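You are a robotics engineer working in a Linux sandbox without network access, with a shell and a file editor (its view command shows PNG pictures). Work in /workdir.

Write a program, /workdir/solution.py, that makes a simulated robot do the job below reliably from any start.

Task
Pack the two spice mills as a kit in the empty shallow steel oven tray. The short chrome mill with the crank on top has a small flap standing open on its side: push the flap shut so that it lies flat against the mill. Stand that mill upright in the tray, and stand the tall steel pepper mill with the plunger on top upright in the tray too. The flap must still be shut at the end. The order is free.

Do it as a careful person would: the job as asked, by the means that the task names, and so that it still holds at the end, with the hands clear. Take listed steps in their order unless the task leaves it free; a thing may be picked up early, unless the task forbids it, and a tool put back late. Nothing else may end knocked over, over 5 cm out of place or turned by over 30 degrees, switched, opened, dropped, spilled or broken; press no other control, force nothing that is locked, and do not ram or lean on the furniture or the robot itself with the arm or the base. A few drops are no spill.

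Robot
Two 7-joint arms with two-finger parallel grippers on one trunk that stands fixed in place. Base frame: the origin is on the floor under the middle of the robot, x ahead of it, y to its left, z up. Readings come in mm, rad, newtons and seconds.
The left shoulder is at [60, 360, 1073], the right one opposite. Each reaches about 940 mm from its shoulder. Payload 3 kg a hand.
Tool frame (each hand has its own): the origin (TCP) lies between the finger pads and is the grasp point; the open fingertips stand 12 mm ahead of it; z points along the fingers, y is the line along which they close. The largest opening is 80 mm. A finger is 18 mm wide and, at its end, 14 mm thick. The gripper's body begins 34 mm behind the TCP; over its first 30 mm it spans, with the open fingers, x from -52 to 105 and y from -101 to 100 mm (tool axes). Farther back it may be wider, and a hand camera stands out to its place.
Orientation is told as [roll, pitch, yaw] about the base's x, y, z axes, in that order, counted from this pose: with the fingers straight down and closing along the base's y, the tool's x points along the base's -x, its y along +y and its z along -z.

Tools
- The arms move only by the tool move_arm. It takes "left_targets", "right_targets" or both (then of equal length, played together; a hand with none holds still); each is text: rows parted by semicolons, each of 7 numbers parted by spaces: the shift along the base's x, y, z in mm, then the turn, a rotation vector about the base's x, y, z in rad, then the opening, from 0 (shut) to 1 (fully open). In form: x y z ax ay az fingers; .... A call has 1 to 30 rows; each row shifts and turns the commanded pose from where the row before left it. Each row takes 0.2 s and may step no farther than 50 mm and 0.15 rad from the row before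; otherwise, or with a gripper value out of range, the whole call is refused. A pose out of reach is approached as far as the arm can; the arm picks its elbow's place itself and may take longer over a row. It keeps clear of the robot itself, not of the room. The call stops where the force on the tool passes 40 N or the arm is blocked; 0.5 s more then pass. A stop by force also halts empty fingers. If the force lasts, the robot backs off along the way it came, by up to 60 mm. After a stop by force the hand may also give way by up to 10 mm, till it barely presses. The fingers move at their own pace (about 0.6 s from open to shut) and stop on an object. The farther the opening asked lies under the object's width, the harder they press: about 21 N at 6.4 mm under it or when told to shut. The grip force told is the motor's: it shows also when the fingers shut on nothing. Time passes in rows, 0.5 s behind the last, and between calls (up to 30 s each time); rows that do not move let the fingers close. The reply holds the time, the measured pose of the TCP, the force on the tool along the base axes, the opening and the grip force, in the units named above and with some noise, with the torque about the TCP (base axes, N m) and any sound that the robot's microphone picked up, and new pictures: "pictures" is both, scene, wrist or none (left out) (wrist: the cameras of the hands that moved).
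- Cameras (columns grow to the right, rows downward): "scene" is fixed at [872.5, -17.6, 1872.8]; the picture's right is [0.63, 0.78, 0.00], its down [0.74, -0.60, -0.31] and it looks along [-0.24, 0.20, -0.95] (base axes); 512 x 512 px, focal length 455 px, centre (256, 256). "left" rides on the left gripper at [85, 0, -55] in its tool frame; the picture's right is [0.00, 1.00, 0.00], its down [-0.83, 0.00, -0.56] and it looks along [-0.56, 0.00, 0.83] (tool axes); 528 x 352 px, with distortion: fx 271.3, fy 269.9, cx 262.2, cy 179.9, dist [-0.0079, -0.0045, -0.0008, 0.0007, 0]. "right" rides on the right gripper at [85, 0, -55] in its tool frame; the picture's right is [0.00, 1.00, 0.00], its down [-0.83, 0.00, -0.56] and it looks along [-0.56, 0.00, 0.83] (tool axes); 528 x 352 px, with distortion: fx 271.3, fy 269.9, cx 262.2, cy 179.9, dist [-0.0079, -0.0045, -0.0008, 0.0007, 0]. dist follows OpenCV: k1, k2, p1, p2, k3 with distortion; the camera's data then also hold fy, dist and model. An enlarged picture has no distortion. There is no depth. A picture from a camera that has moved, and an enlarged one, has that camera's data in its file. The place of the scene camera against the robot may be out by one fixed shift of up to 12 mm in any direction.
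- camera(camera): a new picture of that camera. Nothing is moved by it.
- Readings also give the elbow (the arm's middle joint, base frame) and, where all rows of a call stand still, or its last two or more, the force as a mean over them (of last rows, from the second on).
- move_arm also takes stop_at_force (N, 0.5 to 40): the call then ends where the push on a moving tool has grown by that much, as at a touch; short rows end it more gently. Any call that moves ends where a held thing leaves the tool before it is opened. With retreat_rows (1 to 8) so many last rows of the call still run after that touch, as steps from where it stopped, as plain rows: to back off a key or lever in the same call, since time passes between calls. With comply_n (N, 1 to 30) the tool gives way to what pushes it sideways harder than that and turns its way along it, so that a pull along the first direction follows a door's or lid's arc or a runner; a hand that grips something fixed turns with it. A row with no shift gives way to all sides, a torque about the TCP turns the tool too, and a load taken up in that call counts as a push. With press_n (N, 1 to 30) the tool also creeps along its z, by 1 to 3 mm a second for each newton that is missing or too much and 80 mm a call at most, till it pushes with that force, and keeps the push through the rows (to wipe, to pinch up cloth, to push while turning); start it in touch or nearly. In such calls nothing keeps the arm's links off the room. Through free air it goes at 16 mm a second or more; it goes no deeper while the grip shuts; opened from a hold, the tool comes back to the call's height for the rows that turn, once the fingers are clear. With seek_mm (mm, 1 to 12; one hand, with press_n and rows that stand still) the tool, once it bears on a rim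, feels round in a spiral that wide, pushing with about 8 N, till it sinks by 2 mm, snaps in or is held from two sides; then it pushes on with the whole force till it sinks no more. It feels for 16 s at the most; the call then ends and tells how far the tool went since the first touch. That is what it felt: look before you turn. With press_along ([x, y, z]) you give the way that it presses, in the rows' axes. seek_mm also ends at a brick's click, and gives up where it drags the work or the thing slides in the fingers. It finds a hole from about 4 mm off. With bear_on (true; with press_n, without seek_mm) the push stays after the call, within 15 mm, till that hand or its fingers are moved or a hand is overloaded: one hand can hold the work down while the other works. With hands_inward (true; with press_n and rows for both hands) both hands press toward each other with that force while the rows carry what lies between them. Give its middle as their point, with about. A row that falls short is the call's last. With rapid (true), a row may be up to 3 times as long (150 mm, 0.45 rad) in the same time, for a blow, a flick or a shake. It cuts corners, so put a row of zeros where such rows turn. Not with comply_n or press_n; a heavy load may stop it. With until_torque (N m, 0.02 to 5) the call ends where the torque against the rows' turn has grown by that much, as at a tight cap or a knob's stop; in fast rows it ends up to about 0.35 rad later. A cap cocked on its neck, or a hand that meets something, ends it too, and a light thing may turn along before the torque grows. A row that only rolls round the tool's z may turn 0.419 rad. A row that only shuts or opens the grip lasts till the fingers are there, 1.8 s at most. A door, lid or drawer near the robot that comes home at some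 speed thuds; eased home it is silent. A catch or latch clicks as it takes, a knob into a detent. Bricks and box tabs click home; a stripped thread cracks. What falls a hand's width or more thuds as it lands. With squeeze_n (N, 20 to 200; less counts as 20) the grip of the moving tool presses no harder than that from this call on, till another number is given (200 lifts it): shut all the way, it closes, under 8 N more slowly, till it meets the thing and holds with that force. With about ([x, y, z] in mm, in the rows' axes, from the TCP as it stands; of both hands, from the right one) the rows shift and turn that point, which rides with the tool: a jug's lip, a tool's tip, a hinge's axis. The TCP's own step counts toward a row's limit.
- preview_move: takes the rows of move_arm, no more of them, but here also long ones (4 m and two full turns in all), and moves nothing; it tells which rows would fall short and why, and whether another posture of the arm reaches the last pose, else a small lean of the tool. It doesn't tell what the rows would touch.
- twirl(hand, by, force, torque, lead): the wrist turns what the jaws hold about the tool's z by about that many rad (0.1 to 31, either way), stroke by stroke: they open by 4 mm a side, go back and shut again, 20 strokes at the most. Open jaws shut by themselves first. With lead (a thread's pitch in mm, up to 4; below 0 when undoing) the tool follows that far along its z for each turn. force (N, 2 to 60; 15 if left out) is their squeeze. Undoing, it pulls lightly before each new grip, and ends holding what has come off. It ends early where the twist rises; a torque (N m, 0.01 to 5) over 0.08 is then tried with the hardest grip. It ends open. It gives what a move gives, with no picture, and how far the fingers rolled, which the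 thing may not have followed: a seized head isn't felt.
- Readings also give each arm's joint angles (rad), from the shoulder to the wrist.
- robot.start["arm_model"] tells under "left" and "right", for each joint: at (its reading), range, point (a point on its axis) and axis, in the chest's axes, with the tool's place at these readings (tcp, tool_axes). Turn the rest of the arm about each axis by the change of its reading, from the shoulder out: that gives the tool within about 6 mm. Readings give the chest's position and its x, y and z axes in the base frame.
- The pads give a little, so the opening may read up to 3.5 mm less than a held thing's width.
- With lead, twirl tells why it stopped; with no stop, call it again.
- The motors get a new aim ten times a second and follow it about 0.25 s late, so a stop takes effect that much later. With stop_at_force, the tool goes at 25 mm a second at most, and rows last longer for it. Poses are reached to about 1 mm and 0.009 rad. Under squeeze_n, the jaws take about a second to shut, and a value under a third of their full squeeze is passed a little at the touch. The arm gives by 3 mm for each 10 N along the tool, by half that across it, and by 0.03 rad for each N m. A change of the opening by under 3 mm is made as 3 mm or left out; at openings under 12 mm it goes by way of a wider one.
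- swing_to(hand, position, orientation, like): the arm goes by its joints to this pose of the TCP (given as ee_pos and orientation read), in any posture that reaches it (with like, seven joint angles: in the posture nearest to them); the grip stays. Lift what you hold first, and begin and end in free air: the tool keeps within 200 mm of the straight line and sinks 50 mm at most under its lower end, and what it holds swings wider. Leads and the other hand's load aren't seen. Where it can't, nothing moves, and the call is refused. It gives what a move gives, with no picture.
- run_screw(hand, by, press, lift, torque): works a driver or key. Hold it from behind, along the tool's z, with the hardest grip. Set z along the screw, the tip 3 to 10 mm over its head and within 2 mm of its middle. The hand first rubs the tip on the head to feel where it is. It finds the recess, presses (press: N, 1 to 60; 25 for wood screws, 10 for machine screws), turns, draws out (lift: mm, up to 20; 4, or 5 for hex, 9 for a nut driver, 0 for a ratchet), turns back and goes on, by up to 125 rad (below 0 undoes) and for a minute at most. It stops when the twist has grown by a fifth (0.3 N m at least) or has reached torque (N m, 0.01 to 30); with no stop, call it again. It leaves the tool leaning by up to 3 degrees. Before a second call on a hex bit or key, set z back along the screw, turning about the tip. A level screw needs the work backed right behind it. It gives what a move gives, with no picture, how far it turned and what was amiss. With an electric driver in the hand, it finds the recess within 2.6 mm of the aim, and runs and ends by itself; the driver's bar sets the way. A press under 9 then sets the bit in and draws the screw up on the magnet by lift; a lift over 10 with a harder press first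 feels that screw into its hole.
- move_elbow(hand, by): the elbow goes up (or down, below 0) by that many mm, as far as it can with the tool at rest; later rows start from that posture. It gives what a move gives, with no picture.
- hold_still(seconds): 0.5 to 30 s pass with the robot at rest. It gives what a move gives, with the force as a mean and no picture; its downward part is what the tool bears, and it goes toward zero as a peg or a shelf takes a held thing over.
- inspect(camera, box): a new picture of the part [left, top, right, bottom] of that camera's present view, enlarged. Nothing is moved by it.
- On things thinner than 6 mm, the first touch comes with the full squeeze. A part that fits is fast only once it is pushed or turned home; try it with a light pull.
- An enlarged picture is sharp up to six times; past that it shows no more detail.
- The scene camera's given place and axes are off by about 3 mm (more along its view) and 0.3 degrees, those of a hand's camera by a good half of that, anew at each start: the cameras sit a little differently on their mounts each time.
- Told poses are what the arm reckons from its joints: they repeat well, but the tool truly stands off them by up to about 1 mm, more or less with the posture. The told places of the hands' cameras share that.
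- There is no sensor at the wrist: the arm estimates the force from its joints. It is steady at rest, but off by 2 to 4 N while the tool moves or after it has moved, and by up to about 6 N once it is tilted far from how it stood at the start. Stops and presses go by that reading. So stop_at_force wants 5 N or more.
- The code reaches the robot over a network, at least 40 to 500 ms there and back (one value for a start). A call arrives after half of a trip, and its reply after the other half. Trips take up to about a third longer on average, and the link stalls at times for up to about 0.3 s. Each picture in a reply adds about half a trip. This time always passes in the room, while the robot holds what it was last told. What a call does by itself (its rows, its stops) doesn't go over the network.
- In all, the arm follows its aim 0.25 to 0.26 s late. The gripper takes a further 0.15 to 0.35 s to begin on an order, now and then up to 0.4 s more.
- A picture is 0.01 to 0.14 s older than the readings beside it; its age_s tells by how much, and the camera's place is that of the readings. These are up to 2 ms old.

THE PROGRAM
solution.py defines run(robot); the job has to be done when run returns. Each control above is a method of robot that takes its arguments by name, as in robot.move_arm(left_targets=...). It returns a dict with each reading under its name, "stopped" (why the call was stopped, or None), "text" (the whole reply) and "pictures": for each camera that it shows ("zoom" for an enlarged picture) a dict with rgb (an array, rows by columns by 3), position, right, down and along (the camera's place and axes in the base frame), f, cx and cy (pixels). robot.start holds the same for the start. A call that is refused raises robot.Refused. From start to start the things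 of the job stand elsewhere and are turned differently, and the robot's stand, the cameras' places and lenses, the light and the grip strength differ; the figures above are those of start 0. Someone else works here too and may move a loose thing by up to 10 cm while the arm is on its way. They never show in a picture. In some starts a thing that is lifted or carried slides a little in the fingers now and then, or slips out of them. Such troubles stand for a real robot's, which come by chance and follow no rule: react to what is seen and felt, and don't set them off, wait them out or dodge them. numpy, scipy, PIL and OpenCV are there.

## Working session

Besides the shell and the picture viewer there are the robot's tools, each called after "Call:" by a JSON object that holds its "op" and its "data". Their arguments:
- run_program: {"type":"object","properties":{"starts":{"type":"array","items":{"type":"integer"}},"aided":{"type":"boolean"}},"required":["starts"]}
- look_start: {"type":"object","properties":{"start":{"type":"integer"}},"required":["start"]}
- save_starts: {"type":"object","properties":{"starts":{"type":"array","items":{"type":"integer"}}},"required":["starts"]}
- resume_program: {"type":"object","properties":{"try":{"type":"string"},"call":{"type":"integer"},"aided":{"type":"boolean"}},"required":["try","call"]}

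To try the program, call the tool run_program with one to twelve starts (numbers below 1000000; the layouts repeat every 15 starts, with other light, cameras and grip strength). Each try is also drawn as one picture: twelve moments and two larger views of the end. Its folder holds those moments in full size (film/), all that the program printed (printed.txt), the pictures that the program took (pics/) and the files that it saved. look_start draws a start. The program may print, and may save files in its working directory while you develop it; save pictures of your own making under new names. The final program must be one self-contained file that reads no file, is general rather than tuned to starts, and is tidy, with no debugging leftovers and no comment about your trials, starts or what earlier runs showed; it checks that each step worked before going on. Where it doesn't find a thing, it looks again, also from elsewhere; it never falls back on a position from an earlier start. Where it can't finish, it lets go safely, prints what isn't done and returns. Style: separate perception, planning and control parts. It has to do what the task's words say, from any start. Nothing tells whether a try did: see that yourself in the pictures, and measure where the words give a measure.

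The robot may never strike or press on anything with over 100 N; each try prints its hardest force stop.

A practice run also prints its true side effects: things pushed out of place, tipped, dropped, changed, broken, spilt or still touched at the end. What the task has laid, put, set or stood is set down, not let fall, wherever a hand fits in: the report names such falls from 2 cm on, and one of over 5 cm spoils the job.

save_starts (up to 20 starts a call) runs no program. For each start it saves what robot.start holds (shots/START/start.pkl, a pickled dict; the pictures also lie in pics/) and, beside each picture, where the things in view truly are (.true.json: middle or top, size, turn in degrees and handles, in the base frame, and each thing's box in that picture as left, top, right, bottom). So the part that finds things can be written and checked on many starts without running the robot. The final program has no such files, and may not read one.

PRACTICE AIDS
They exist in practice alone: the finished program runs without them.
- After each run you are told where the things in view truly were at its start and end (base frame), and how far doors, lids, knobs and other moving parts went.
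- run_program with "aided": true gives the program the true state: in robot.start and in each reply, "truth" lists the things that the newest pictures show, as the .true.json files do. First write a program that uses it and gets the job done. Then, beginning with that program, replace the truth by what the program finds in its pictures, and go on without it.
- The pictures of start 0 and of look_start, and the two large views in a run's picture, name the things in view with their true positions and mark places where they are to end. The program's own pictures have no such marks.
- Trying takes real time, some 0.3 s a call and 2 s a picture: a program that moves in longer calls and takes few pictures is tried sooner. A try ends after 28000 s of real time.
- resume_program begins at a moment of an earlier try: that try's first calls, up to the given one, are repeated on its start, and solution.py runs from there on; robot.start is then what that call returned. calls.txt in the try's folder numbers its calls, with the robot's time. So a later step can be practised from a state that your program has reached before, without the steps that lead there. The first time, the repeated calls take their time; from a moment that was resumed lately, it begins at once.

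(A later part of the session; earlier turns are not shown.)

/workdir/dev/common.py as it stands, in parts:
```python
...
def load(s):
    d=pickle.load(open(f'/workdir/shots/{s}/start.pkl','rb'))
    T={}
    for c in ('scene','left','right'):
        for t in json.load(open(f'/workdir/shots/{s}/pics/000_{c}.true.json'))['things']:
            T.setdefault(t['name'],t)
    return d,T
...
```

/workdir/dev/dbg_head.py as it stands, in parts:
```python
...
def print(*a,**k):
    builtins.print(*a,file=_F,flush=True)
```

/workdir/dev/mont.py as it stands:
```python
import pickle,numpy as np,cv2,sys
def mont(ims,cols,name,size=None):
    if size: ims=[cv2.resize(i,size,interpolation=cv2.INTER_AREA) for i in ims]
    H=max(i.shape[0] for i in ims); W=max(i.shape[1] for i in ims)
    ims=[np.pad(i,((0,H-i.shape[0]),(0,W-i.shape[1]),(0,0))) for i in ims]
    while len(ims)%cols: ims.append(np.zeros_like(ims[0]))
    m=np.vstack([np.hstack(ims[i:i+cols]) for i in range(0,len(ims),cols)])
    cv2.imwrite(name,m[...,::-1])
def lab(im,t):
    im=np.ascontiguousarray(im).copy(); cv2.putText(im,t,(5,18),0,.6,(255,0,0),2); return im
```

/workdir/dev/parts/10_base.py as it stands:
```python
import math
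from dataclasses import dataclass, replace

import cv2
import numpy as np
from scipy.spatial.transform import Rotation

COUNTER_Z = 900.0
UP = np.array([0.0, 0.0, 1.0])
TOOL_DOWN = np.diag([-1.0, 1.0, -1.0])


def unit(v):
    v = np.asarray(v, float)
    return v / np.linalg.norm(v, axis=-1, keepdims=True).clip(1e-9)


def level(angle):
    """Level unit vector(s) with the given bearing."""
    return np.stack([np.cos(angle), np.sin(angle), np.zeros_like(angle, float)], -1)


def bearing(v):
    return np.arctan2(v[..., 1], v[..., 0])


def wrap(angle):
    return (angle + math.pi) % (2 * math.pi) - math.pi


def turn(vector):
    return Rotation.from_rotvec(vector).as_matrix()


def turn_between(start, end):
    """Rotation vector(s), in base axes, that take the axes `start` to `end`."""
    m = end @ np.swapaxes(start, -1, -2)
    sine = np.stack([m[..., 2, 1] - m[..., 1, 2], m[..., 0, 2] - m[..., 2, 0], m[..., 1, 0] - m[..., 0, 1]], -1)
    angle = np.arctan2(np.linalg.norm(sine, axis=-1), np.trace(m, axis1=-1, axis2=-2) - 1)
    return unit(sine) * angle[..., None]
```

View /workdir/dev/a.png

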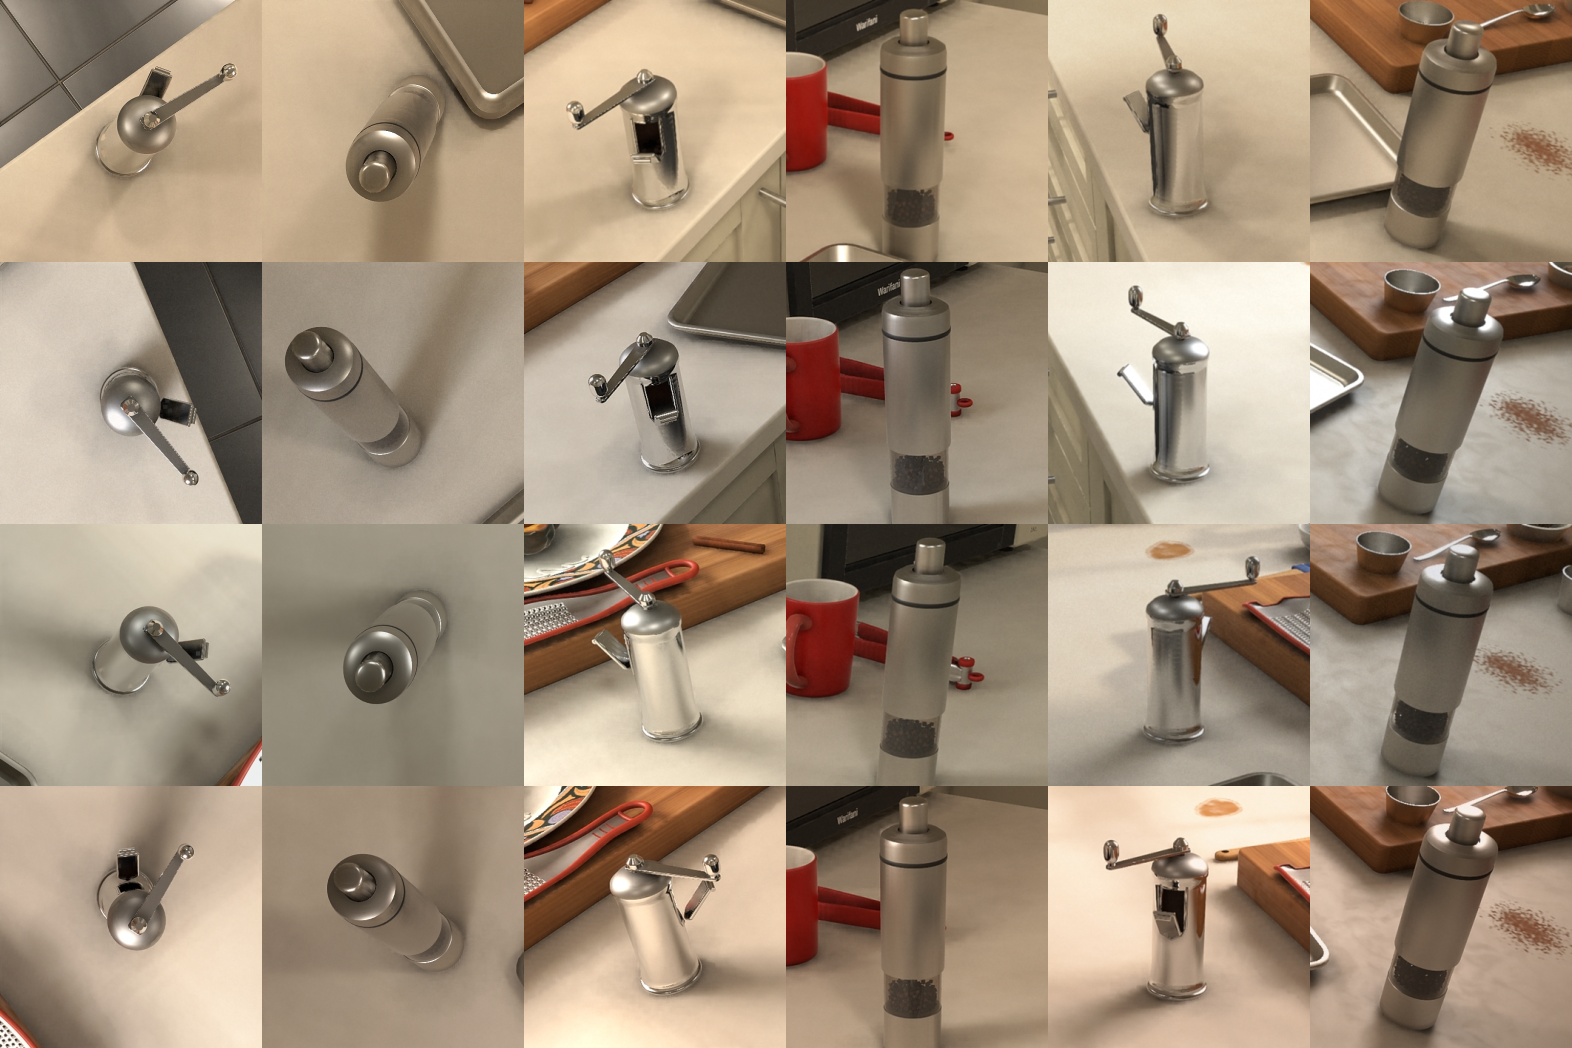

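View /workdir/dev/b.png

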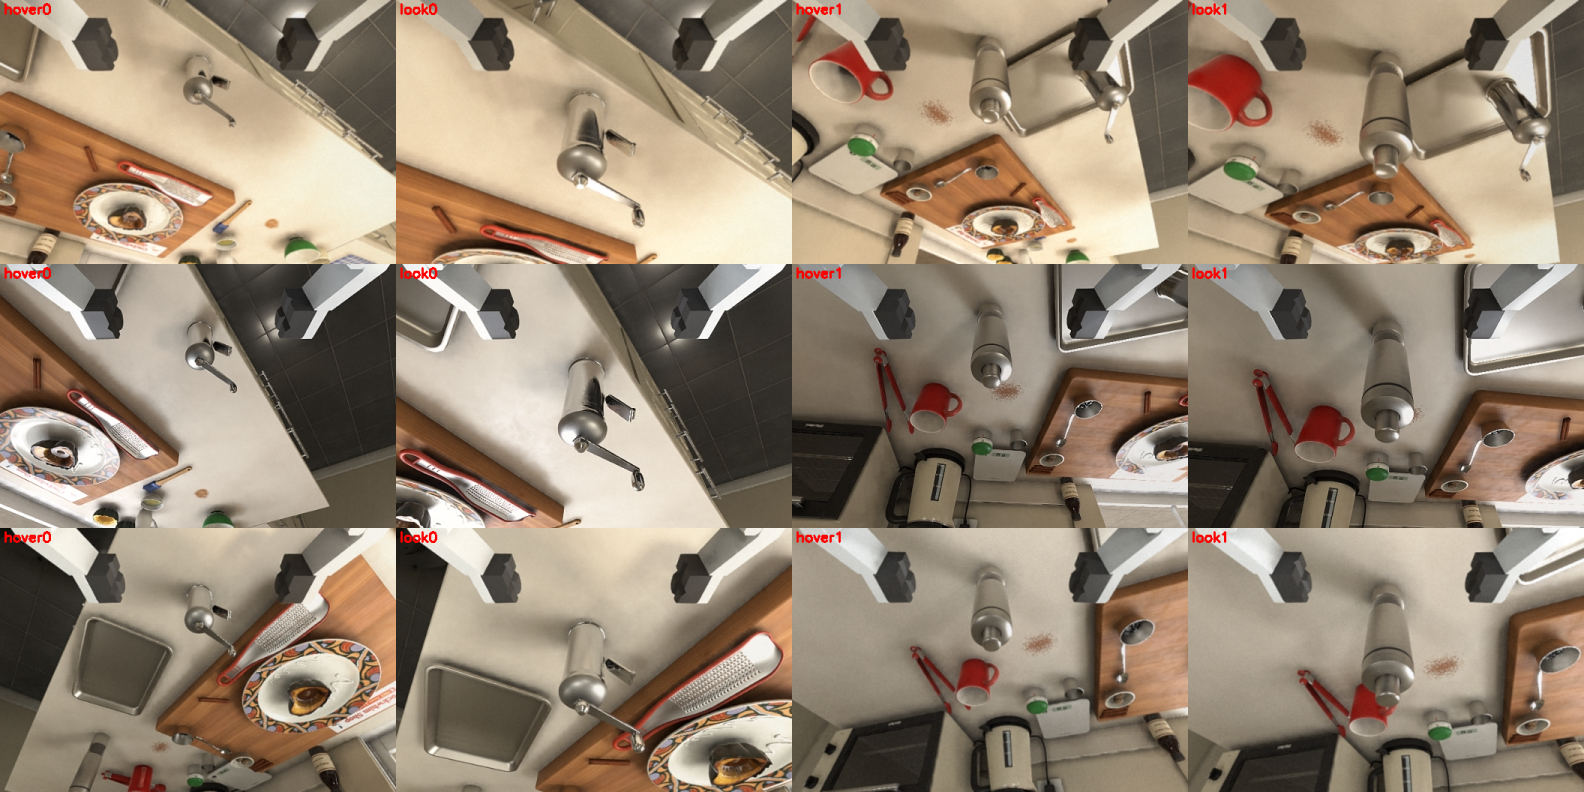

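```bash
cd /workdir; cat > dev/per0.py <<'E'
import math, pickle, glob, sys
import numpy as np, cv2
sys.path.insert(0,'/workdir/dev')
from mont import *
exec(open('/workdir/dev/parts/10_base.py').read())

class View:
    def __init__(self, picture):
        self.rgb = picture['rgb']
        self.eye = np.array(picture['position'], float)
        self.axes = np.array([picture[k] for k in ('right', 'down', 'along')], float)
        self.focal = np.array([picture['f'], picture.get('fy', picture['f'])])
        self.centre = np.array([picture['cx'], picture['cy']]) - 0.5
        self.dist = picture.get('dist', (0, 0))
        self.size = np.array(self.rgb.shape[1::-1])
        light = np.log(cv2.GaussianBlur(self.rgb.astype(np.float32), (0, 0), P['pre']) + 25)
        gx, gy = (cv2.Scharr(light, cv2.CV_32F, *d) / 32 for d in ((1, 0), (0, 1)))
        best = (gx**2 + gy**2).argmax(2)[..., None]
        gx, gy = (np.take_along_axis(g, best, 2)[..., 0] for g in (gx, gy))
        power = gx**2 + gy**2
        floor = max(P['nz'] * np.sqrt(np.median(power)), P['fl'])
        thin = cv2.Canny((gx * 2e4).astype(np.int16), (gy * 2e4).astype(np.int16), floor * 1e4, floor * 2e4, L2gradient=True) > 0
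        self.edges = np.dstack([gx**2 - gy**2, 2 * gx * gy]) * (thin / (power + floor**2))[..., None].astype(np.float32)
        self.fields = {}
    def project(self, points):
        d = (points - self.eye) @ self.axes.T
        xy = d[..., :2] / d[..., 2:].clip(1)
        r2 = (xy**2).sum(-1, keepdims=True).clip(0, 2)
        return self.centre + self.focal * xy * (1 + self.dist[0] * r2 + self.dist[1] * r2**2)
    def scale(self, point):
        return self.focal[0] / max((point - self.eye) @ self.axes[2], 1)
    def field(self, slack):
        slack = round(slack * 2) / 2
        if slack not in self.fields:
            f = cv2.GaussianBlur(self.edges, (0, 0), slack) * (2.5 * slack)
            self.fields[slack] = f / np.linalg.norm(f, axis=2, keepdims=True).clip(1)
        return self.fields[slack]
    def agree(self, points, tangents, slack):
        at = self.project(points)
        t = unit(self.project(points + tangents) - at)
        f = cv2.remap(self.field(slack), at.astype(np.float32).reshape(-1, at.shape[-2], 2), None, cv2.INTER_LINEAR).reshape(at.shape)
        return f[..., 0] * (t[..., 1]**2 - t[..., 0]**2) - 2 * f[..., 1] * t[..., 0] * t[..., 1]
P=dict(pre=1.0,nz=2.5,fl=0.006)

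def lathe(*profile, at=(0,0,0), n=32):
    ring = level(np.arange(n) * 2 * math.pi / n)
    return np.concatenate([r * ring + z * UP for r, z in profile]) + at
def box(xs, ys, zs):
    return np.array([(x, y, z) for x in xs for y in ys for z in zs], float)

def outline(parts, eye, spacing, solid=True):
    """parts in local frame, eye in local frame"""
    ahead = unit(np.mean([p.mean(0) for p in parts], 0) - eye)
    side = unit(np.cross(ahead, (0.36, 0.48, 0.8) if abs(ahead@(0.36,0.48,0.8))<.9 else (1,0,0))); frame = np.array([side, np.cross(ahead, side), ahead])
    def flat(p):
        d = (p - eye) @ frame.T
        return (d[:, :2] / d[:, 2:] * np.linalg.norm(eye)).astype(np.float32)
    hulls, out = [], []
    for i in np.argsort([np.linalg.norm(p.mean(0) - eye) for p in parts]):
        part = parts[i]
        corners = part[cv2.convexHull(flat(part), returnPoints=False)[:, 0]]
        loop = np.vstack([corners, corners[:1]]); hull = flat(loop)
        run = np.r_[0, np.cumsum(np.linalg.norm(np.diff(hull, axis=0), axis=1))]
        s = np.arange(spacing / 2, run[-1], spacing)
        pts = np.stack([np.interp(s, run, c) for c in loop.T], 1)
        tan = unit(np.diff(loop, axis=0))[np.searchsorted(run, s) - 1]
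        seen = np.ones(len(s), bool); q = flat(pts)
        for h in hulls:
            e = unit(np.diff(h, axis=0)); d = q[:, None] - h[:-1]
            seen &= (e[:, 0] * d[..., 1] - e[:, 1] * d[..., 0]).min(1) < -0.3
        if solid: hulls.append(hull)
        out.append((pts[seen], tan[seen], np.full(seen.sum(), i)))
    return [np.concatenate(c) for c in zip(*out)]

CD=dict(rb=25.5,zb=4,rb2=23.5,zb2=7,r0=23,r1=20.5,z1=95,rd=22.7,zd0=101,zd=104,rd2=19,zd2=110,rd3=10,zd3=115,rn=6,zn0=122,zn=128,rn2=3,zn2=131,
        bx0=-6,bx1=70,bw0=5,bw1=4,bz=121,kx=66,kr0=3,kz0=123,kr=6.5,kz1=132,kz2=138,kr3=3,kz3=141,hr=23.3,hz=57,fl=37,fw=9,ft=3,a0=0.0)
def crank_parts(D,crank,flap,yaw=0):
    D=type('D',(),D)
    body=[lathe((D.rb,0),(D.rb,D.zb)),lathe((D.r0,D.zb2),(D.r1,D.z1)),lathe((D.rd,D.zd0),(D.rd,D.zd),(D.rd2,D.zd2),(D.rd3,D.zd3)),lathe((D.rn,D.zn0),(D.rn,D.zn),(D.rn2,D.zn2),n=12)]
    if crank is not None:
        R=turn(UP*crank).T
        bar=np.vstack([box([D.bx0],[-D.bw0,D.bw0],[D.bz-1,D.bz+1]),box([D.bx1],[-D.bw1,D.bw1],[D.bz-1,D.bz+1])])
        body+=[bar@R,lathe((D.kr0,D.kz0),(D.kr,D.kz1),(D.kr,D.kz2),(D.kr3,D.kz3),at=(D.kx,0,0),n=12)@R]
    if flap is not None:
        body+=[(box([0,D.ft],[-D.fw,D.fw],[0,D.fl])@turn([0,flap+D.a0/40,0]).T+(D.hr,0,D.hz))@turn(UP*yaw).T]
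    return body
TD=dict(rb=24.5,zb=37,rw=24,zw=71,r=26.5,z0=72,zr0=160,zr1=164,r2=26.5,z2=178,r3=22,z3=183,rp=11,zp0=183,zp=202,rp2=9,zp2=205)
def tall_parts(D):
    D=type('D',(),D)
    return [lathe((D.rb,0),(D.rb,D.zb)),lathe((D.rw,D.zb),(D.rw,D.zw)),lathe((D.r,D.z0),(D.r,D.zr0)),lathe((D.r,D.zr0),(D.r,D.zr1)),lathe((D.r2,D.zr1),(D.r2,D.z2),(D.r3,D.z3)),lathe((D.rp,D.zp0),(D.rp,D.zp),(D.rp2,D.zp2),n=16)]
def truth(e):
    T={t['name']:t for t in e['truth']}; o={}
    if 'chrome crank mill' in T:
        m=T['chrome crank mill']; o[0]=dict(foot=np.array([*m['centre'][:2],m['foot_top_z'][0]]),yaw=math.radians(m['yaw']-90),tilt=m['tilt'],flap=math.radians(T['mill hatch']['now']) if 'mill hatch' in T else None)
    if 'steel pepper mill' in T:
        m=T['steel pepper mill']; o[1]=dict(foot=np.array([*m['centre'][:2],m['foot_top_z'][0]]),tilt=m['tilt'])
    if 'oven tray' in T:
        m=T['oven tray']; o[2]=dict(foot=np.array([*m['centre'][:2],900.]),yaw=math.radians(m['yaw']))
    return o
def logs(pat='007_*'):
    for f in sorted(glob.glob(f'/workdir/runs/{pat}/log.pkl')):
        L=pickle.load(open(f,'rb')); st={}
        for e in L:
            for k,v in truth(e).items():
                if k==0 and v['flap'] is None: v['flap']=st[0]['flap'] if 0 in st else .7
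                st[k]=v
            e['T']=dict(st); e['run']=f.split('/')[-2]
        yield L
def parts_of(i,t,cd=CD,td=TD):
    return crank_parts(cd,t['yaw']-math.radians(38),t['flap'],t['yaw']) if i==0 else tall_parts(td)
def shift_fit(v,pts,tan,foot,R=14):
    for r,st,sl in ((R,2,2.0),(2,.5,1.0),(.5,.17,.7)):
        g=np.arange(-r,r+.01,st); S=np.stack(np.meshgrid(g,g,[0.]),-1).reshape(-1,3)+foot
        sc=v.agree(S[:,None]+pts,tan,max(1,sl*v.scale(foot))).mean(1); foot=S[sc.argmax()]
    return foot,sc.max()
def draw(v,pts,k=1,col=(0,255,0)):
    im=cv2.resize(v.rgb,None,fx=k,fy=k,interpolation=cv2.INTER_CUBIC)
    for p in v.project(pts): cv2.circle(im,tuple(np.round((p+.5)*k-.5).astype(int).tolist()),1,col,-1)
    return im
E
cat > dev/t1.py <<'E'
from per0 import *
ims=[];res=[]
for L in logs():
    for e in L:
        if 'zoom' in e and e['zoom'] in e['T'] and e['T'][e['zoom']]['tilt']<2:
            i=e['zoom']; t=e['T'][i]; v=View(e['pic'])
            pts,tan,idx=outline(parts_of(i,t),v.eye-t['foot'],2.0)
            f,sc=shift_fit(v,pts,tan,t['foot'],18)
            res.append((i,e['tag'],e['cam']=='scene',sc,*(f-t['foot'])[:2]))
            if e['run']=='007_start8857' and e['tag'] in('rest','look0','look1') and (e['cam']!='left' or e['tag']!='rest'):
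                im=draw(v,pts+f); ed=np.clip(np.linalg.norm(v.edges,axis=2)*255,0,255).astype(np.uint8)[...,None].repeat(3,2)
                w=im.shape[1];h=im.shape[0]; c=slice((w-h)//2,(w+h)//2)
                ims+= [cv2.resize(x[:,c],(390,390),interpolation=cv2.INTER_AREA) for x in (im,ed)]
mont(ims,4,'a.png')
for k in sorted({r[:3] for r in res}):
    a=np.array([r[3:] for r in res if r[:3]==k]); print(k,len(a),'score min/mean %.2f %.2f'%(a[:,0].min(),a[:,0].mean()),'err',np.sort(np.hypot(a[:,1],a[:,2]))[[len(a)//2,-2,-1]].round(1))
E
cd dev; time python3 t1.py
```

```text
(0, 'after0', False) 11 score min/mean 0.32 0.39 err [2.4 4.1 5.9]
(0, 'end', False) 22 score min/mean 0.23 0.37 err [ 4.4  8.8 14.8]
(0, 'end', True) 11 score min/mean 0.60 0.67 err [4.7 8.3 9. ]
(0, 'hover0', False) 12 score min/mean 0.39 0.46 err [1.7 2.7 2.9]
(0, 'look0', False) 12 score min/mean 0.32 0.38 err [1.4 3.  4.2]
(0, 'rest', False) 24 score min/mean 0.26 0.36 err [ 4.  15.9 17.1]
(0, 'rest', True) 12 score min/mean 0.57 0.63 err [ 5.8  9.8 10.2]
(1, 'after1', False) 11 score min/mean 0.49 0.55 err [1.9 3.  3. ]
(1, 'end', False) 22 score min/mean 0.43 0.52 err [ 3.8  8.6 13.3]
(1, 'end', True) 11 score min/mean 0.77 0.83 err [4.8 7.1 8.8]
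(1, 'hover1', False) 11 score min/mean 0.54 0.61 err [2.  3.2 3.9]
(1, 'look1', False) 11 score min/mean 0.51 0.57 err [1.8 3.3 3.4]
(1, 'rest', False) 24 score min/mean 0.46 0.53 err [3.7 9.3 9.8]
(1, 'rest', True) 12 score min/mean 0.65 0.80 err [5.  7.3 8.7]
real	0m18.866s
user	0m18.198s
sys	0m0.951s
```

View /workdir/dev/a.png

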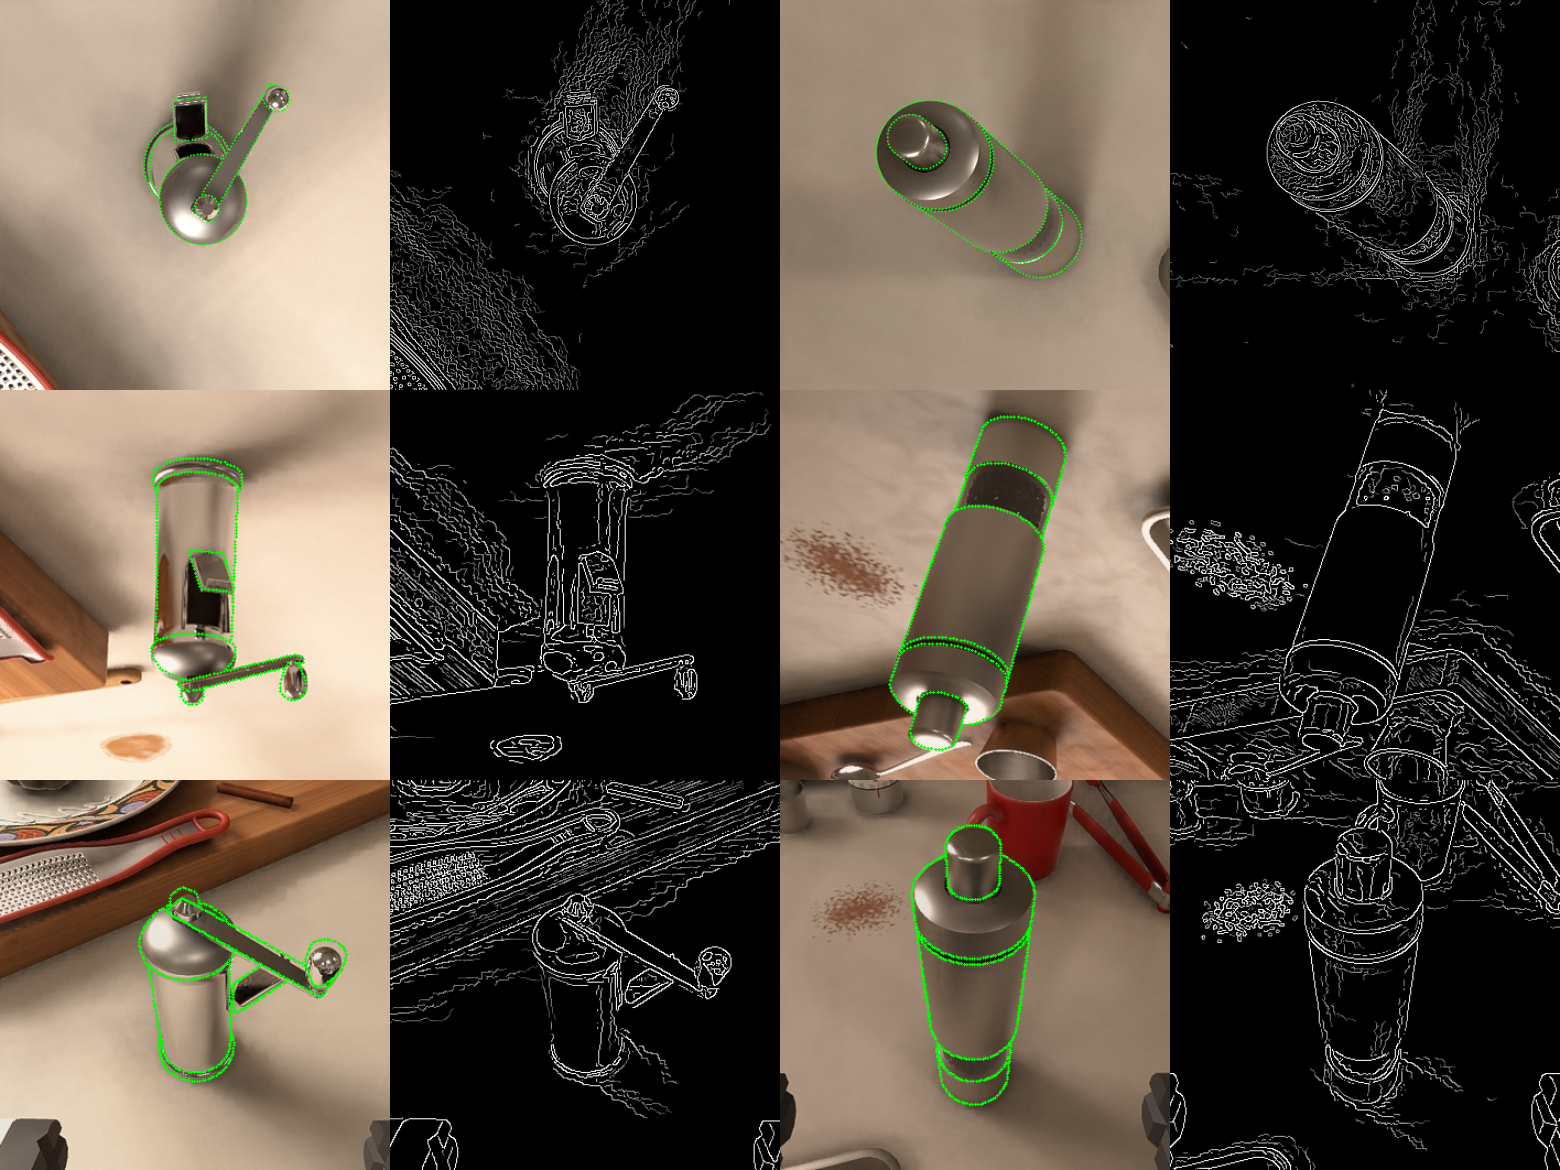

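```bash
cd /workdir/dev; python3 - <<'E'
s=open('per0.py').read()
s=s.replace("""        gx, gy = (cv2.Scharr(light""","""        light -= cv2.GaussianBlur(light, (0, 0), P['hp'])
        gx, gy = (cv2.Scharr(light""").replace("P=dict(pre=1.0,nz=2.5,fl=0.006)","P=dict(pre=1.0,nz=2.5,fl=0.005,hp=4.0)")
open('per0.py','w').write(s)
E
cat > t2.py <<'E'
from per0 import *
import json
I=int(sys.argv[1]); data=[]
for L in logs():
    for e in L:
        if e.get('zoom')==I and I in e['T'] and e['T'][I]['tilt']<2 and (e['tag']!='end' or e['cam']=='scene' and len(data)%2):
            t=e['T'][I]; v=View(e['pic']); v.rgb=None
            data.append([v,t,t['foot'],e['tag']])
print(len(data))
D=dict(CD if I==0 else TD)
def refit():
    for d in data:
        v,t=d[:2]; pts,tan,idx=outline(parts_of(I,t,D,D),v.eye-t['foot'],2.0); d[2],_=shift_fit(v,pts,tan,t['foot'],12)
        keep=v.field(max(1,.8*v.scale(d[2]))); v.fields={round(max(1,.8*v.scale(d[2]))*2)/2:keep}
def total(D):
    s=0
    for v,t,f,_ in data:
        pts,tan,idx=outline(parts_of(I,t,D,D),v.eye-f,2.0)
        s+=v.agree(pts+f,tan,max(1,.8*v.scale(f))).mean()
    return s/len(data)
for it,steps in enumerate(((2,1),(1,.5),(1,.5))):
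    refit(); best=total(D); print(it,best)
    for k in D:
        for st in steps:
            for sg in (1,-1):
                while True:
                    E=dict(D); E[k]+=sg*st
                    if abs(E[k]-(CD if I==0 else TD)[k])>6: break
                    s=total(E)
                    if s>best+3e-4: best,D=s,E
                    else: break
    print(best,D,flush=True)
print('mean offs',np.mean([d[2]-d[1]['foot'] for d in data],0))
E
(timeout 560 python3 t2.py 0 > o0.txt 2>&1 &  timeout 560 python3 t2.py 1 > o1.txt 2>&1; wait); cat o0.txt o1.txt
```

```text
72
0 0.5725792696219427
0.615658372081652 {'rb': 23.5, 'zb': 4, 'rb2': 23.5, 'zb2': 1, 'r0': 23, 'r1': 20.5, 'z1': 95, 'rd': 22.7, 'zd0': 105, 'zd': 104, 'rd2': 20, 'zd2': 110, 'rd3': 10, 'zd3': 113, 'rn': 6, 'zn0': 119, 'zn': 124, 'rn2': 1, 'zn2': 130, 'bx0': -4, 'bx1': 65, 'bw0': 5, 'bw1': 4, 'bz': 121, 'kx': 66, 'kr0': 5, 'kz0': 121, 'kr': 5.5, 'kz1': 132, 'kz2': 136, 'kr3': 1, 'kz3': 140, 'hr': 23.3, 'hz': 57, 'fl': 37, 'fw': 9, 'ft': 0, 'a0': 0.0}
1 0.6333251574598099
0.6449210459208802 {'rb': 23.5, 'zb': 4, 'rb2': 23.5, 'zb2': 1, 'r0': 23, 'r1': 20.5, 'z1': 95, 'rd': 22.7, 'zd0': 106, 'zd': 104, 'rd2': 20, 'zd2': 110, 'rd3': 10, 'zd3': 113, 'rn': 6, 'zn0': 119, 'zn': 124, 'rn2': 2, 'zn2': 130, 'bx0': -4, 'bx1': 65, 'bw0': 5, 'bw1': 3.5, 'bz': 120.5, 'kx': 66, 'kr0': 4, 'kz0': 120, 'kr': 5.5, 'kz1': 132, 'kz2': 136, 'kr3': 1, 'kz3': 140, 'hr': 22.8, 'hz': 57, 'fl': 37, 'fw': 8, 'ft': 0, 'a0': 0.0}
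2 0.6499563597594012
0.6521564777818146 {'rb': 23.5, 'zb': 4, 'rb2': 23.5, 'zb2': 1, 'r0': 23, 'r1': 20.5, 'z1': 95, 'rd': 22.7, 'zd0': 106, 'zd': 104, 'rd2': 20, 'zd2': 110, 'rd3': 10, 'zd3': 113, 'rn': 6, 'zn0': 119, 'zn': 124, 'rn2': 2, 'zn2': 130, 'bx0': -4, 'bx1': 64, 'bw0': 5, 'bw1': 3.5, 'bz': 120.5, 'kx': 66, 'kr0': 4, 'kz0': 120, 'kr': 5.5, 'kz1': 132, 'kz2': 136, 'kr3': 1, 'kz3': 140, 'hr': 22.3, 'hz': 57, 'fl': 38, 'fw': 8, 'ft': 0, 'a0': 0.0}
mean offs [0.14597222 1.30597222 0.        ]
70
0 0.696818178117525
0.7142350478719005 {'rb': 24.5, 'zb': 36, 'rw': 24, 'zw': 71, 'r': 26.5, 'z0': 72, 'zr0': 161, 'zr1': 164, 'r2': 26.5, 'z2': 176, 'r3': 20, 'z3': 183, 'rp': 11, 'zp0': 181, 'zp': 202, 'rp2': 9, 'zp2': 205}
1 0.7245283241107258
0.7262644275149963 {'rb': 24.5, 'zb': 36, 'rw': 24, 'zw': 71, 'r': 26.5, 'z0': 71, 'zr0': 161, 'zr1': 164, 'r2': 26.5, 'z2': 176.5, 'r3': 20, 'z3': 183, 'rp': 11, 'zp0': 181, 'zp': 202, 'rp2': 9, 'zp2': 204.5}
2 0.7254588908490659
0.7254588908490659 {'rb': 24.5, 'zb': 36, 'rw': 24, 'zw': 71, 'r': 26.5, 'z0': 71, 'zr0': 161, 'zr1': 164, 'r2': 26.5, 'z2': 176.5, 'r3': 20, 'z3': 183, 'rp': 11, 'zp0': 181, 'zp': 202, 'rp2': 9, 'zp2': 204.5}
mean offs [ 0.25728571 -0.078       0.        ]
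```

```bash
cd /workdir/dev; cat > parts/20_things.py <<'E'


def lathe(*profile, sides=32):
    """Corners of a turned solid, from (radius, height) pairs."""
    ring = level(np.arange(sides) * math.tau / sides)
    return np.concatenate([radius * ring + height * UP for radius, height in profile])


def block(xs, ys, zs):
    return np.array([(x, y, z) for x in xs for y in ys for z in zs], float)


def plate(half_length, half_width, corner, height):
    """Corners of a level rounded rectangle."""
    arc = level((np.arange(24) + 0.5) * math.tau / 24)
    return corner * arc + np.sign(arc) * (half_length - corner, half_width - corner, 0) + height * UP


@dataclass(frozen=True, eq=False)
class Thing:
    """A thing of the job: the middle of its underside, its own axes, and its shape as convex parts."""

    foot: np.ndarray
    axes: np.ndarray = field(default_factory=lambda: np.eye(3))

    @property
    def yaw(self):
        return bearing(self.axes[:, 0])

    @property
    def lean(self):
        return math.acos(min(self.axes[2, 2], 1))

    def world(self, local):
        return self.foot + local @ self.axes.T

    def local(self, point):
        return (point - self.foot) @ self.axes

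    def corners(self):
        return self.world(np.vstack(self.parts()))

    def moved(self, shift=0.0, spin=np.zeros(3), about=None):
        about, rotation = self.foot if about is None else about, turn(spin)
        return replace(self, foot=about + rotation @ (self.foot - about) + shift, axes=rotation @ self.axes)


@dataclass(frozen=True, eq=False)
class Tray(Thing):
    name = 'oven tray'
    FLOOR, RIM = 4.0, 18.0

    def parts(self):
        return [plate(135, 95, 22, 16)]


@dataclass(frozen=True, eq=False)
class TallMill(Thing):
    name = 'tall pepper mill'

    def parts(self):
        return [lathe((24.5, 0), (24.5, 36)), lathe((24, 36), (24, 71)), lathe((26.5, 71), (26.5, 161)),
                lathe((26.5, 161), (26.5, 164)), lathe((26.5, 164), (26.5, 176.5), (20, 183)),
                lathe((11, 181), (11, 202), (9, 204.5), sides=16)]


@dataclass(frozen=True, eq=False)
class CrankMill(Thing):
    """Its x axis points out through the flap. `crank` is counted from there, `flap` from shut; None: not known."""

    crank: float | None = None
    flap: float | None = None
    name = 'crank mill'

    def parts(self):
        parts = [lathe((24, 0), (23.5, 4)), lathe((23, 2), (20.5, 95)),
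                 lathe((22.7, 104), (22.7, 106), (20, 110), (10, 113)), lathe((6, 119), (6, 124), (2, 130), sides=12)]
        if self.crank is not None:
            bar = np.vstack([block([-4], [-5, 5], [119.5, 121.5]), block([64], [-3.5, 3.5], [119.5, 121.5])])
            knob = lathe((4, 120), (5.5, 132), (5.5, 136), (1, 140), sides=12) + (66, 0, 0)
            parts += [part @ turn(self.crank * UP).T for part in (bar, knob)]
        if self.flap is not None:
            parts.append(block([0, 1], [-8.5, 8.5], [0, 38]) @ turn([0, self.flap, 0]).T + (22.3, 0, 57))
        return parts
E
cat > parts/30_view.py <<'E'


class View:
    """One picture: its camera, and the thin edges in it with their directions."""

    def __init__(self, picture):
        self.eye = np.array(picture['position'], float)
        self.axes = np.array([picture[key] for key in ('right', 'down', 'along')], float)
        self.focal = np.array([picture['f'], picture.get('fy', picture['f'])])
        self.centre = np.array([picture['cx'], picture['cy']]) - 0.5
        self.radial = picture.get('dist', (0, 0))[:2]
        self.size = np.array(picture['rgb'].shape[1::-1])
        self.edges = self._edges(picture['rgb'])
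        self.fields = {}

    @staticmethod
    def _edges(rgb):
        """Cosine and sine of twice the normal's angle on each edge pixel, whatever the light."""
        light = np.log(cv2.GaussianBlur(rgb.astype(np.float32), (0, 0), PRE) + 25)
        light -= cv2.GaussianBlur(light, (0, 0), 4)
        gx, gy = (cv2.Scharr(light, cv2.CV_32F, *order) / 32 for order in ((1, 0), (0, 1)))
        channel = (gx ** 2 + gy ** 2).argmax(2)[..., None]
        gx, gy = (np.take_along_axis(g, channel, 2)[..., 0] for g in (gx, gy))
        power = gx ** 2 + gy ** 2
        noise = max(2.5 * math.sqrt(np.median(power)), 0.005)
        thin = cv2.Canny(*((g * 100 / noise).astype(np.int16) for g in (gx, gy)), 50, 100, L2gradient=True) > 0
        return np.dstack([gx ** 2 - gy ** 2, 2 * gx * gy]) * (thin / (power + noise ** 2))[..., None]

    def _field(self, blur):
        if blur not in self.fields:
            spread = cv2.GaussianBlur(self.edges, (0, 0), blur) * (2.5 * blur)
            self.fields[blur] = spread / np.linalg.norm(spread, axis=2, keepdims=True).clip(1)
        return self.fields[blur]

    def project(self, points):
        d = (points - self.eye) @ self.axes.T
        xy = d[..., :2] / d[..., 2:].clip(1)
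        r2 = (xy[..., :1] ** 2 + xy[..., 1:] ** 2).clip(0, 2)
        return self.centre + self.focal * xy * (1 + r2 * (self.radial[0] + r2 * self.radial[1]))

    def shows(self, points):
        at = self.project(points)
        return np.all((at > 0) & (at < self.size - 1), -1)

    def support(self, points, tangents, slack):
        """How well edges back each of the curves (m, n, 3), within `slack` mm: 0 by chance, 1 at best."""
        at = self.project(points)
        sample = points if tangents.ndim == 3 else points[len(points) // 2]
        t = unit(self.project(sample + tangents) - self.project(sample))
        scale = self.focal[0] / max((points[len(points) // 2].mean(0) - self.eye) @ self.axes[2], 30)
        found = cv2.remap(self._field(max(round(2 * slack * scale) / 2, MINB)), at.astype(np.float32), None, cv2.INTER_LINEAR)
        return found[..., 0] * (t[..., 1] ** 2 - t[..., 0] ** 2) - 2 * found[..., 1] * t[..., 0] * t[..., 1]

    def outline(self, thing, spacing):
        """Points and tangents along the outlines of a thing's parts, without what nearer parts hide."""
        parts = sorted((thing.world(part) for part in thing.parts()), key=lambda p: np.linalg.norm(p.mean(0) - self.eye))
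        depth = np.linalg.norm(parts[len(parts) // 2].mean(0) - self.eye)
        ahead = unit(parts[len(parts) // 2].mean(0) - self.eye)
        side = unit(np.cross(ahead, self.axes[1]))
        frame = np.array([side, np.cross(ahead, side), ahead])

        def flat(points):
            d = (points - self.eye) @ frame.T
            return (d[:, :2] * depth / d[:, 2:].clip(1)).astype(np.float32)

        hulls, points, tangents = [], [], []
        for part in parts:
            loop = part[cv2.convexHull(flat(part), returnPoints=False)[:, 0]]
            loop = np.vstack([loop, loop[:1]])
            hull = flat(loop)
            run = np.r_[0, np.cumsum(np.linalg.norm(np.diff(hull, axis=0), axis=1))]
            marks = np.arange(spacing / 2, run[-1], spacing)
            rim = np.stack([np.interp(marks, run, column) for column in loop.T], 1)
            seen, at = np.ones(len(rim), bool), flat(rim)[:, None]
            for corner, edge in hulls:
                seen &= (edge[:, 0] * (at - corner)[..., 1] - edge[:, 1] * (at - corner)[..., 0]).min(1) < -0.3
            hulls.append((hull[:-1], unit(np.diff(hull, axis=0))))
            points.append(rim[seen])
            tangents.append(unit(np.diff(loop, axis=0))[np.searchsorted(run, marks) - 1][seen])
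        return np.concatenate(points), np.concatenate(tangents)
E
sed -i 's/from dataclasses import dataclass, replace/from dataclasses import dataclass, field, replace/' parts/10_base.py
cat > per1.py <<'E'
import pickle, glob, sys, time
sys.path.insert(0,'/workdir/dev')
from mont import *
PRE=1.0; MINB=1.0
for p in ('10_base','20_things','30_view'): exec(open(f'/workdir/dev/parts/{p}.py').read())
np.set_printoptions(precision=2,suppress=True,linewidth=200)
def things_of(tr,st):
    T={t['name']:t for t in tr}
    if 'chrome crank mill' in T:
        m=T['chrome crank mill']; fl=math.radians(T['mill hatch']['now']) if 'mill hatch' in T else st[0].flap if 0 in st else .7
        st[0]=CrankMill(np.array([*m['centre'][:2],m['foot_top_z'][0]]),turn(UP*math.radians(m['yaw']-90)),math.radians(-38),fl); st['tilt0']=m['tilt']
    if 'steel pepper mill' in T:
        m=T['steel pepper mill']; st[1]=TallMill(np.array([*m['centre'][:2],m['foot_top_z'][0]])); st['tilt1']=m['tilt']
    if 'oven tray' in T:
        m=T['oven tray']; st[2]=Tray(np.array([*m['centre'][:2],900.]),turn(UP*math.radians(m['yaw'])))
def logs(pat='007_*'):
    for f in sorted(glob.glob(f'/workdir/runs/{pat}/log.pkl')):
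        L=pickle.load(open(f,'rb')); st={}
        for e in L:
            things_of(e['truth'],st); e['T']=dict(st); e['run']=f.split('/')[-2]
        for a,b in zip(L[::-1][1:],L[::-1]):
            if a['tag']==b['tag']: a['T']=b['T']
        yield L
def draw(pic,things,k=1,col=(0,255,0)):
    v=View(pic); im=cv2.resize(pic['rgb'],None,fx=k,fy=k,interpolation=cv2.INTER_CUBIC)
    for t in things:
        for p in v.project(v.outline(t,3)[0]): cv2.circle(im,tuple(np.round((p+.5)*k-.5).clip(-99,9999).astype(int).tolist()),1,col,-1)
    return im
def lattice(reach,step):
    g=np.arange(-round(reach/step),round(reach/step)+1)*step
    return np.stack(np.meshgrid(g,g,[0.],indexing='ij'),-1).reshape(-1,3)
E
cat > t3.py <<'E'
from per1 import *
# tray: which rounded rectangles (inset, height) give edges
data=[]
for L in logs('00[67]_*'):
    for e in L:
        if 'zoom' not in e and (e['tag']=='rest' or e['tag'] in('after0',) and e['cam']!='scene') and 2 in e['T']:
            v=View(e['pic']); t=e['T'][2]
            if v.shows(t.corners()).mean()<.8: continue
            p,g=v.outline(t,5); best=(-1,)
            for a in np.radians([-1,0,1]):
                u=t.moved(spin=UP*a); p,g=v.outline(u,5); S=lattice(12,1); sc=v.support(S[:,None]+p,g,1).mean(1)
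                if sc.max()>best[0]: best=(sc.max(),u.moved(S[sc.argmax()]))
            data.append((v,best[1],(e['tag'],e['cam']=='scene'),best[0],best[1].foot-t.foot))
for k in sorted({d[2] for d in data}):
    D=[d for d in data if d[2]==k]; print(k,len(D),'min %.2f mean %.2f'%(min(d[3] for d in D),np.mean([d[3] for d in D])),np.sort([np.linalg.norm(d[4]) for d in D])[[len(D)//2,-2,-1]])
    ins=np.arange(-4,26,2); print('   ',ins)
    for h in (0,4,8,12,15,18):
        row=[]
        for i in ins:
            class Q(Tray):
                def parts(self): return [plate(135-i,95-i,max(22-i*.7,4),h)]
            row.append(np.mean([d[0].support(*(lambda p,g:(p[None],g))(*d[0].outline(Q(d[1].foot,d[1].axes),6)),.7).mean() for d in D]))
        print(h,(np.array(row)*100).round().astype(int))
E
time python3 t3.py
```

```text
('after0', False) 14 min 0.62 mean 0.75 [2.24 6.32 8.  ]
    [-4 -2  0  2  4  6  8 10 12 14 16 18 20 22 24]
0 [24 32 32 37 45 36 42 44 37 50 42 25 20 13  7]
4 [31 34 34 35 35 31 40 40 39 43 38 31 26 16 11]
8 [45 38 45 40 30 31 30 28 36 36 36 30 27 21 15]
12 [48 51 61 43 38 41 23 24 29 20 26 29 27 25 19]
15 [39 48 75 45 51 50 27 25 25 17 19 18 23 22 22]
18 [31 39 66 50 59 55 42 31 23 16 18 13 16 18 18]
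('rest', False) 48 min 0.63 mean 0.73 [ 6.32 12.08 13.42]
    [-4 -2  0  2  4  6  8 10 12 14 16 18 20 22 24]
0 [38 44 48 52 54 54 55 57 59 61 61 58 54 49 44]
4 [42 41 41 43 47 53 60 65 68 67 63 57 52 49 46]
8 [49 45 44 45 50 55 60 61 61 58 56 54 53 51 49]
12 [54 58 62 64 64 59 54 49 47 47 49 50 50 49 46]
15 [54 64 72 74 69 61 53 47 45 45 45 45 44 42 39]
18 [53 62 68 68 65 61 57 54 51 47 43 39 36 34 33]
('rest', True) 24 min 0.54 mean 0.75 [ 7.07 11.7  12.08]
    [-4 -2  0  2  4  6  8 10 12 14 16 18 20 22 24]
0 [54 64 68 66 63 63 65 68 72 69 57 43 31 20 11]
4 [51 65 71 67 64 64 63 65 71 69 58 45 34 23 13]
8 [47 65 73 68 66 65 61 62 69 68 59 47 36 26 16]
12 [42 62 74 69 67 67 61 59 66 67 59 49 38 29 19]
15 [39 60 75 69 68 69 61 58 64 65 59 50 40 30 21]
18 [37 56 74 70 69 71 62 57 61 63 58 51 41 32 23]
real	0m8.500s
user	0m7.919s
sys	0m0.668s
```

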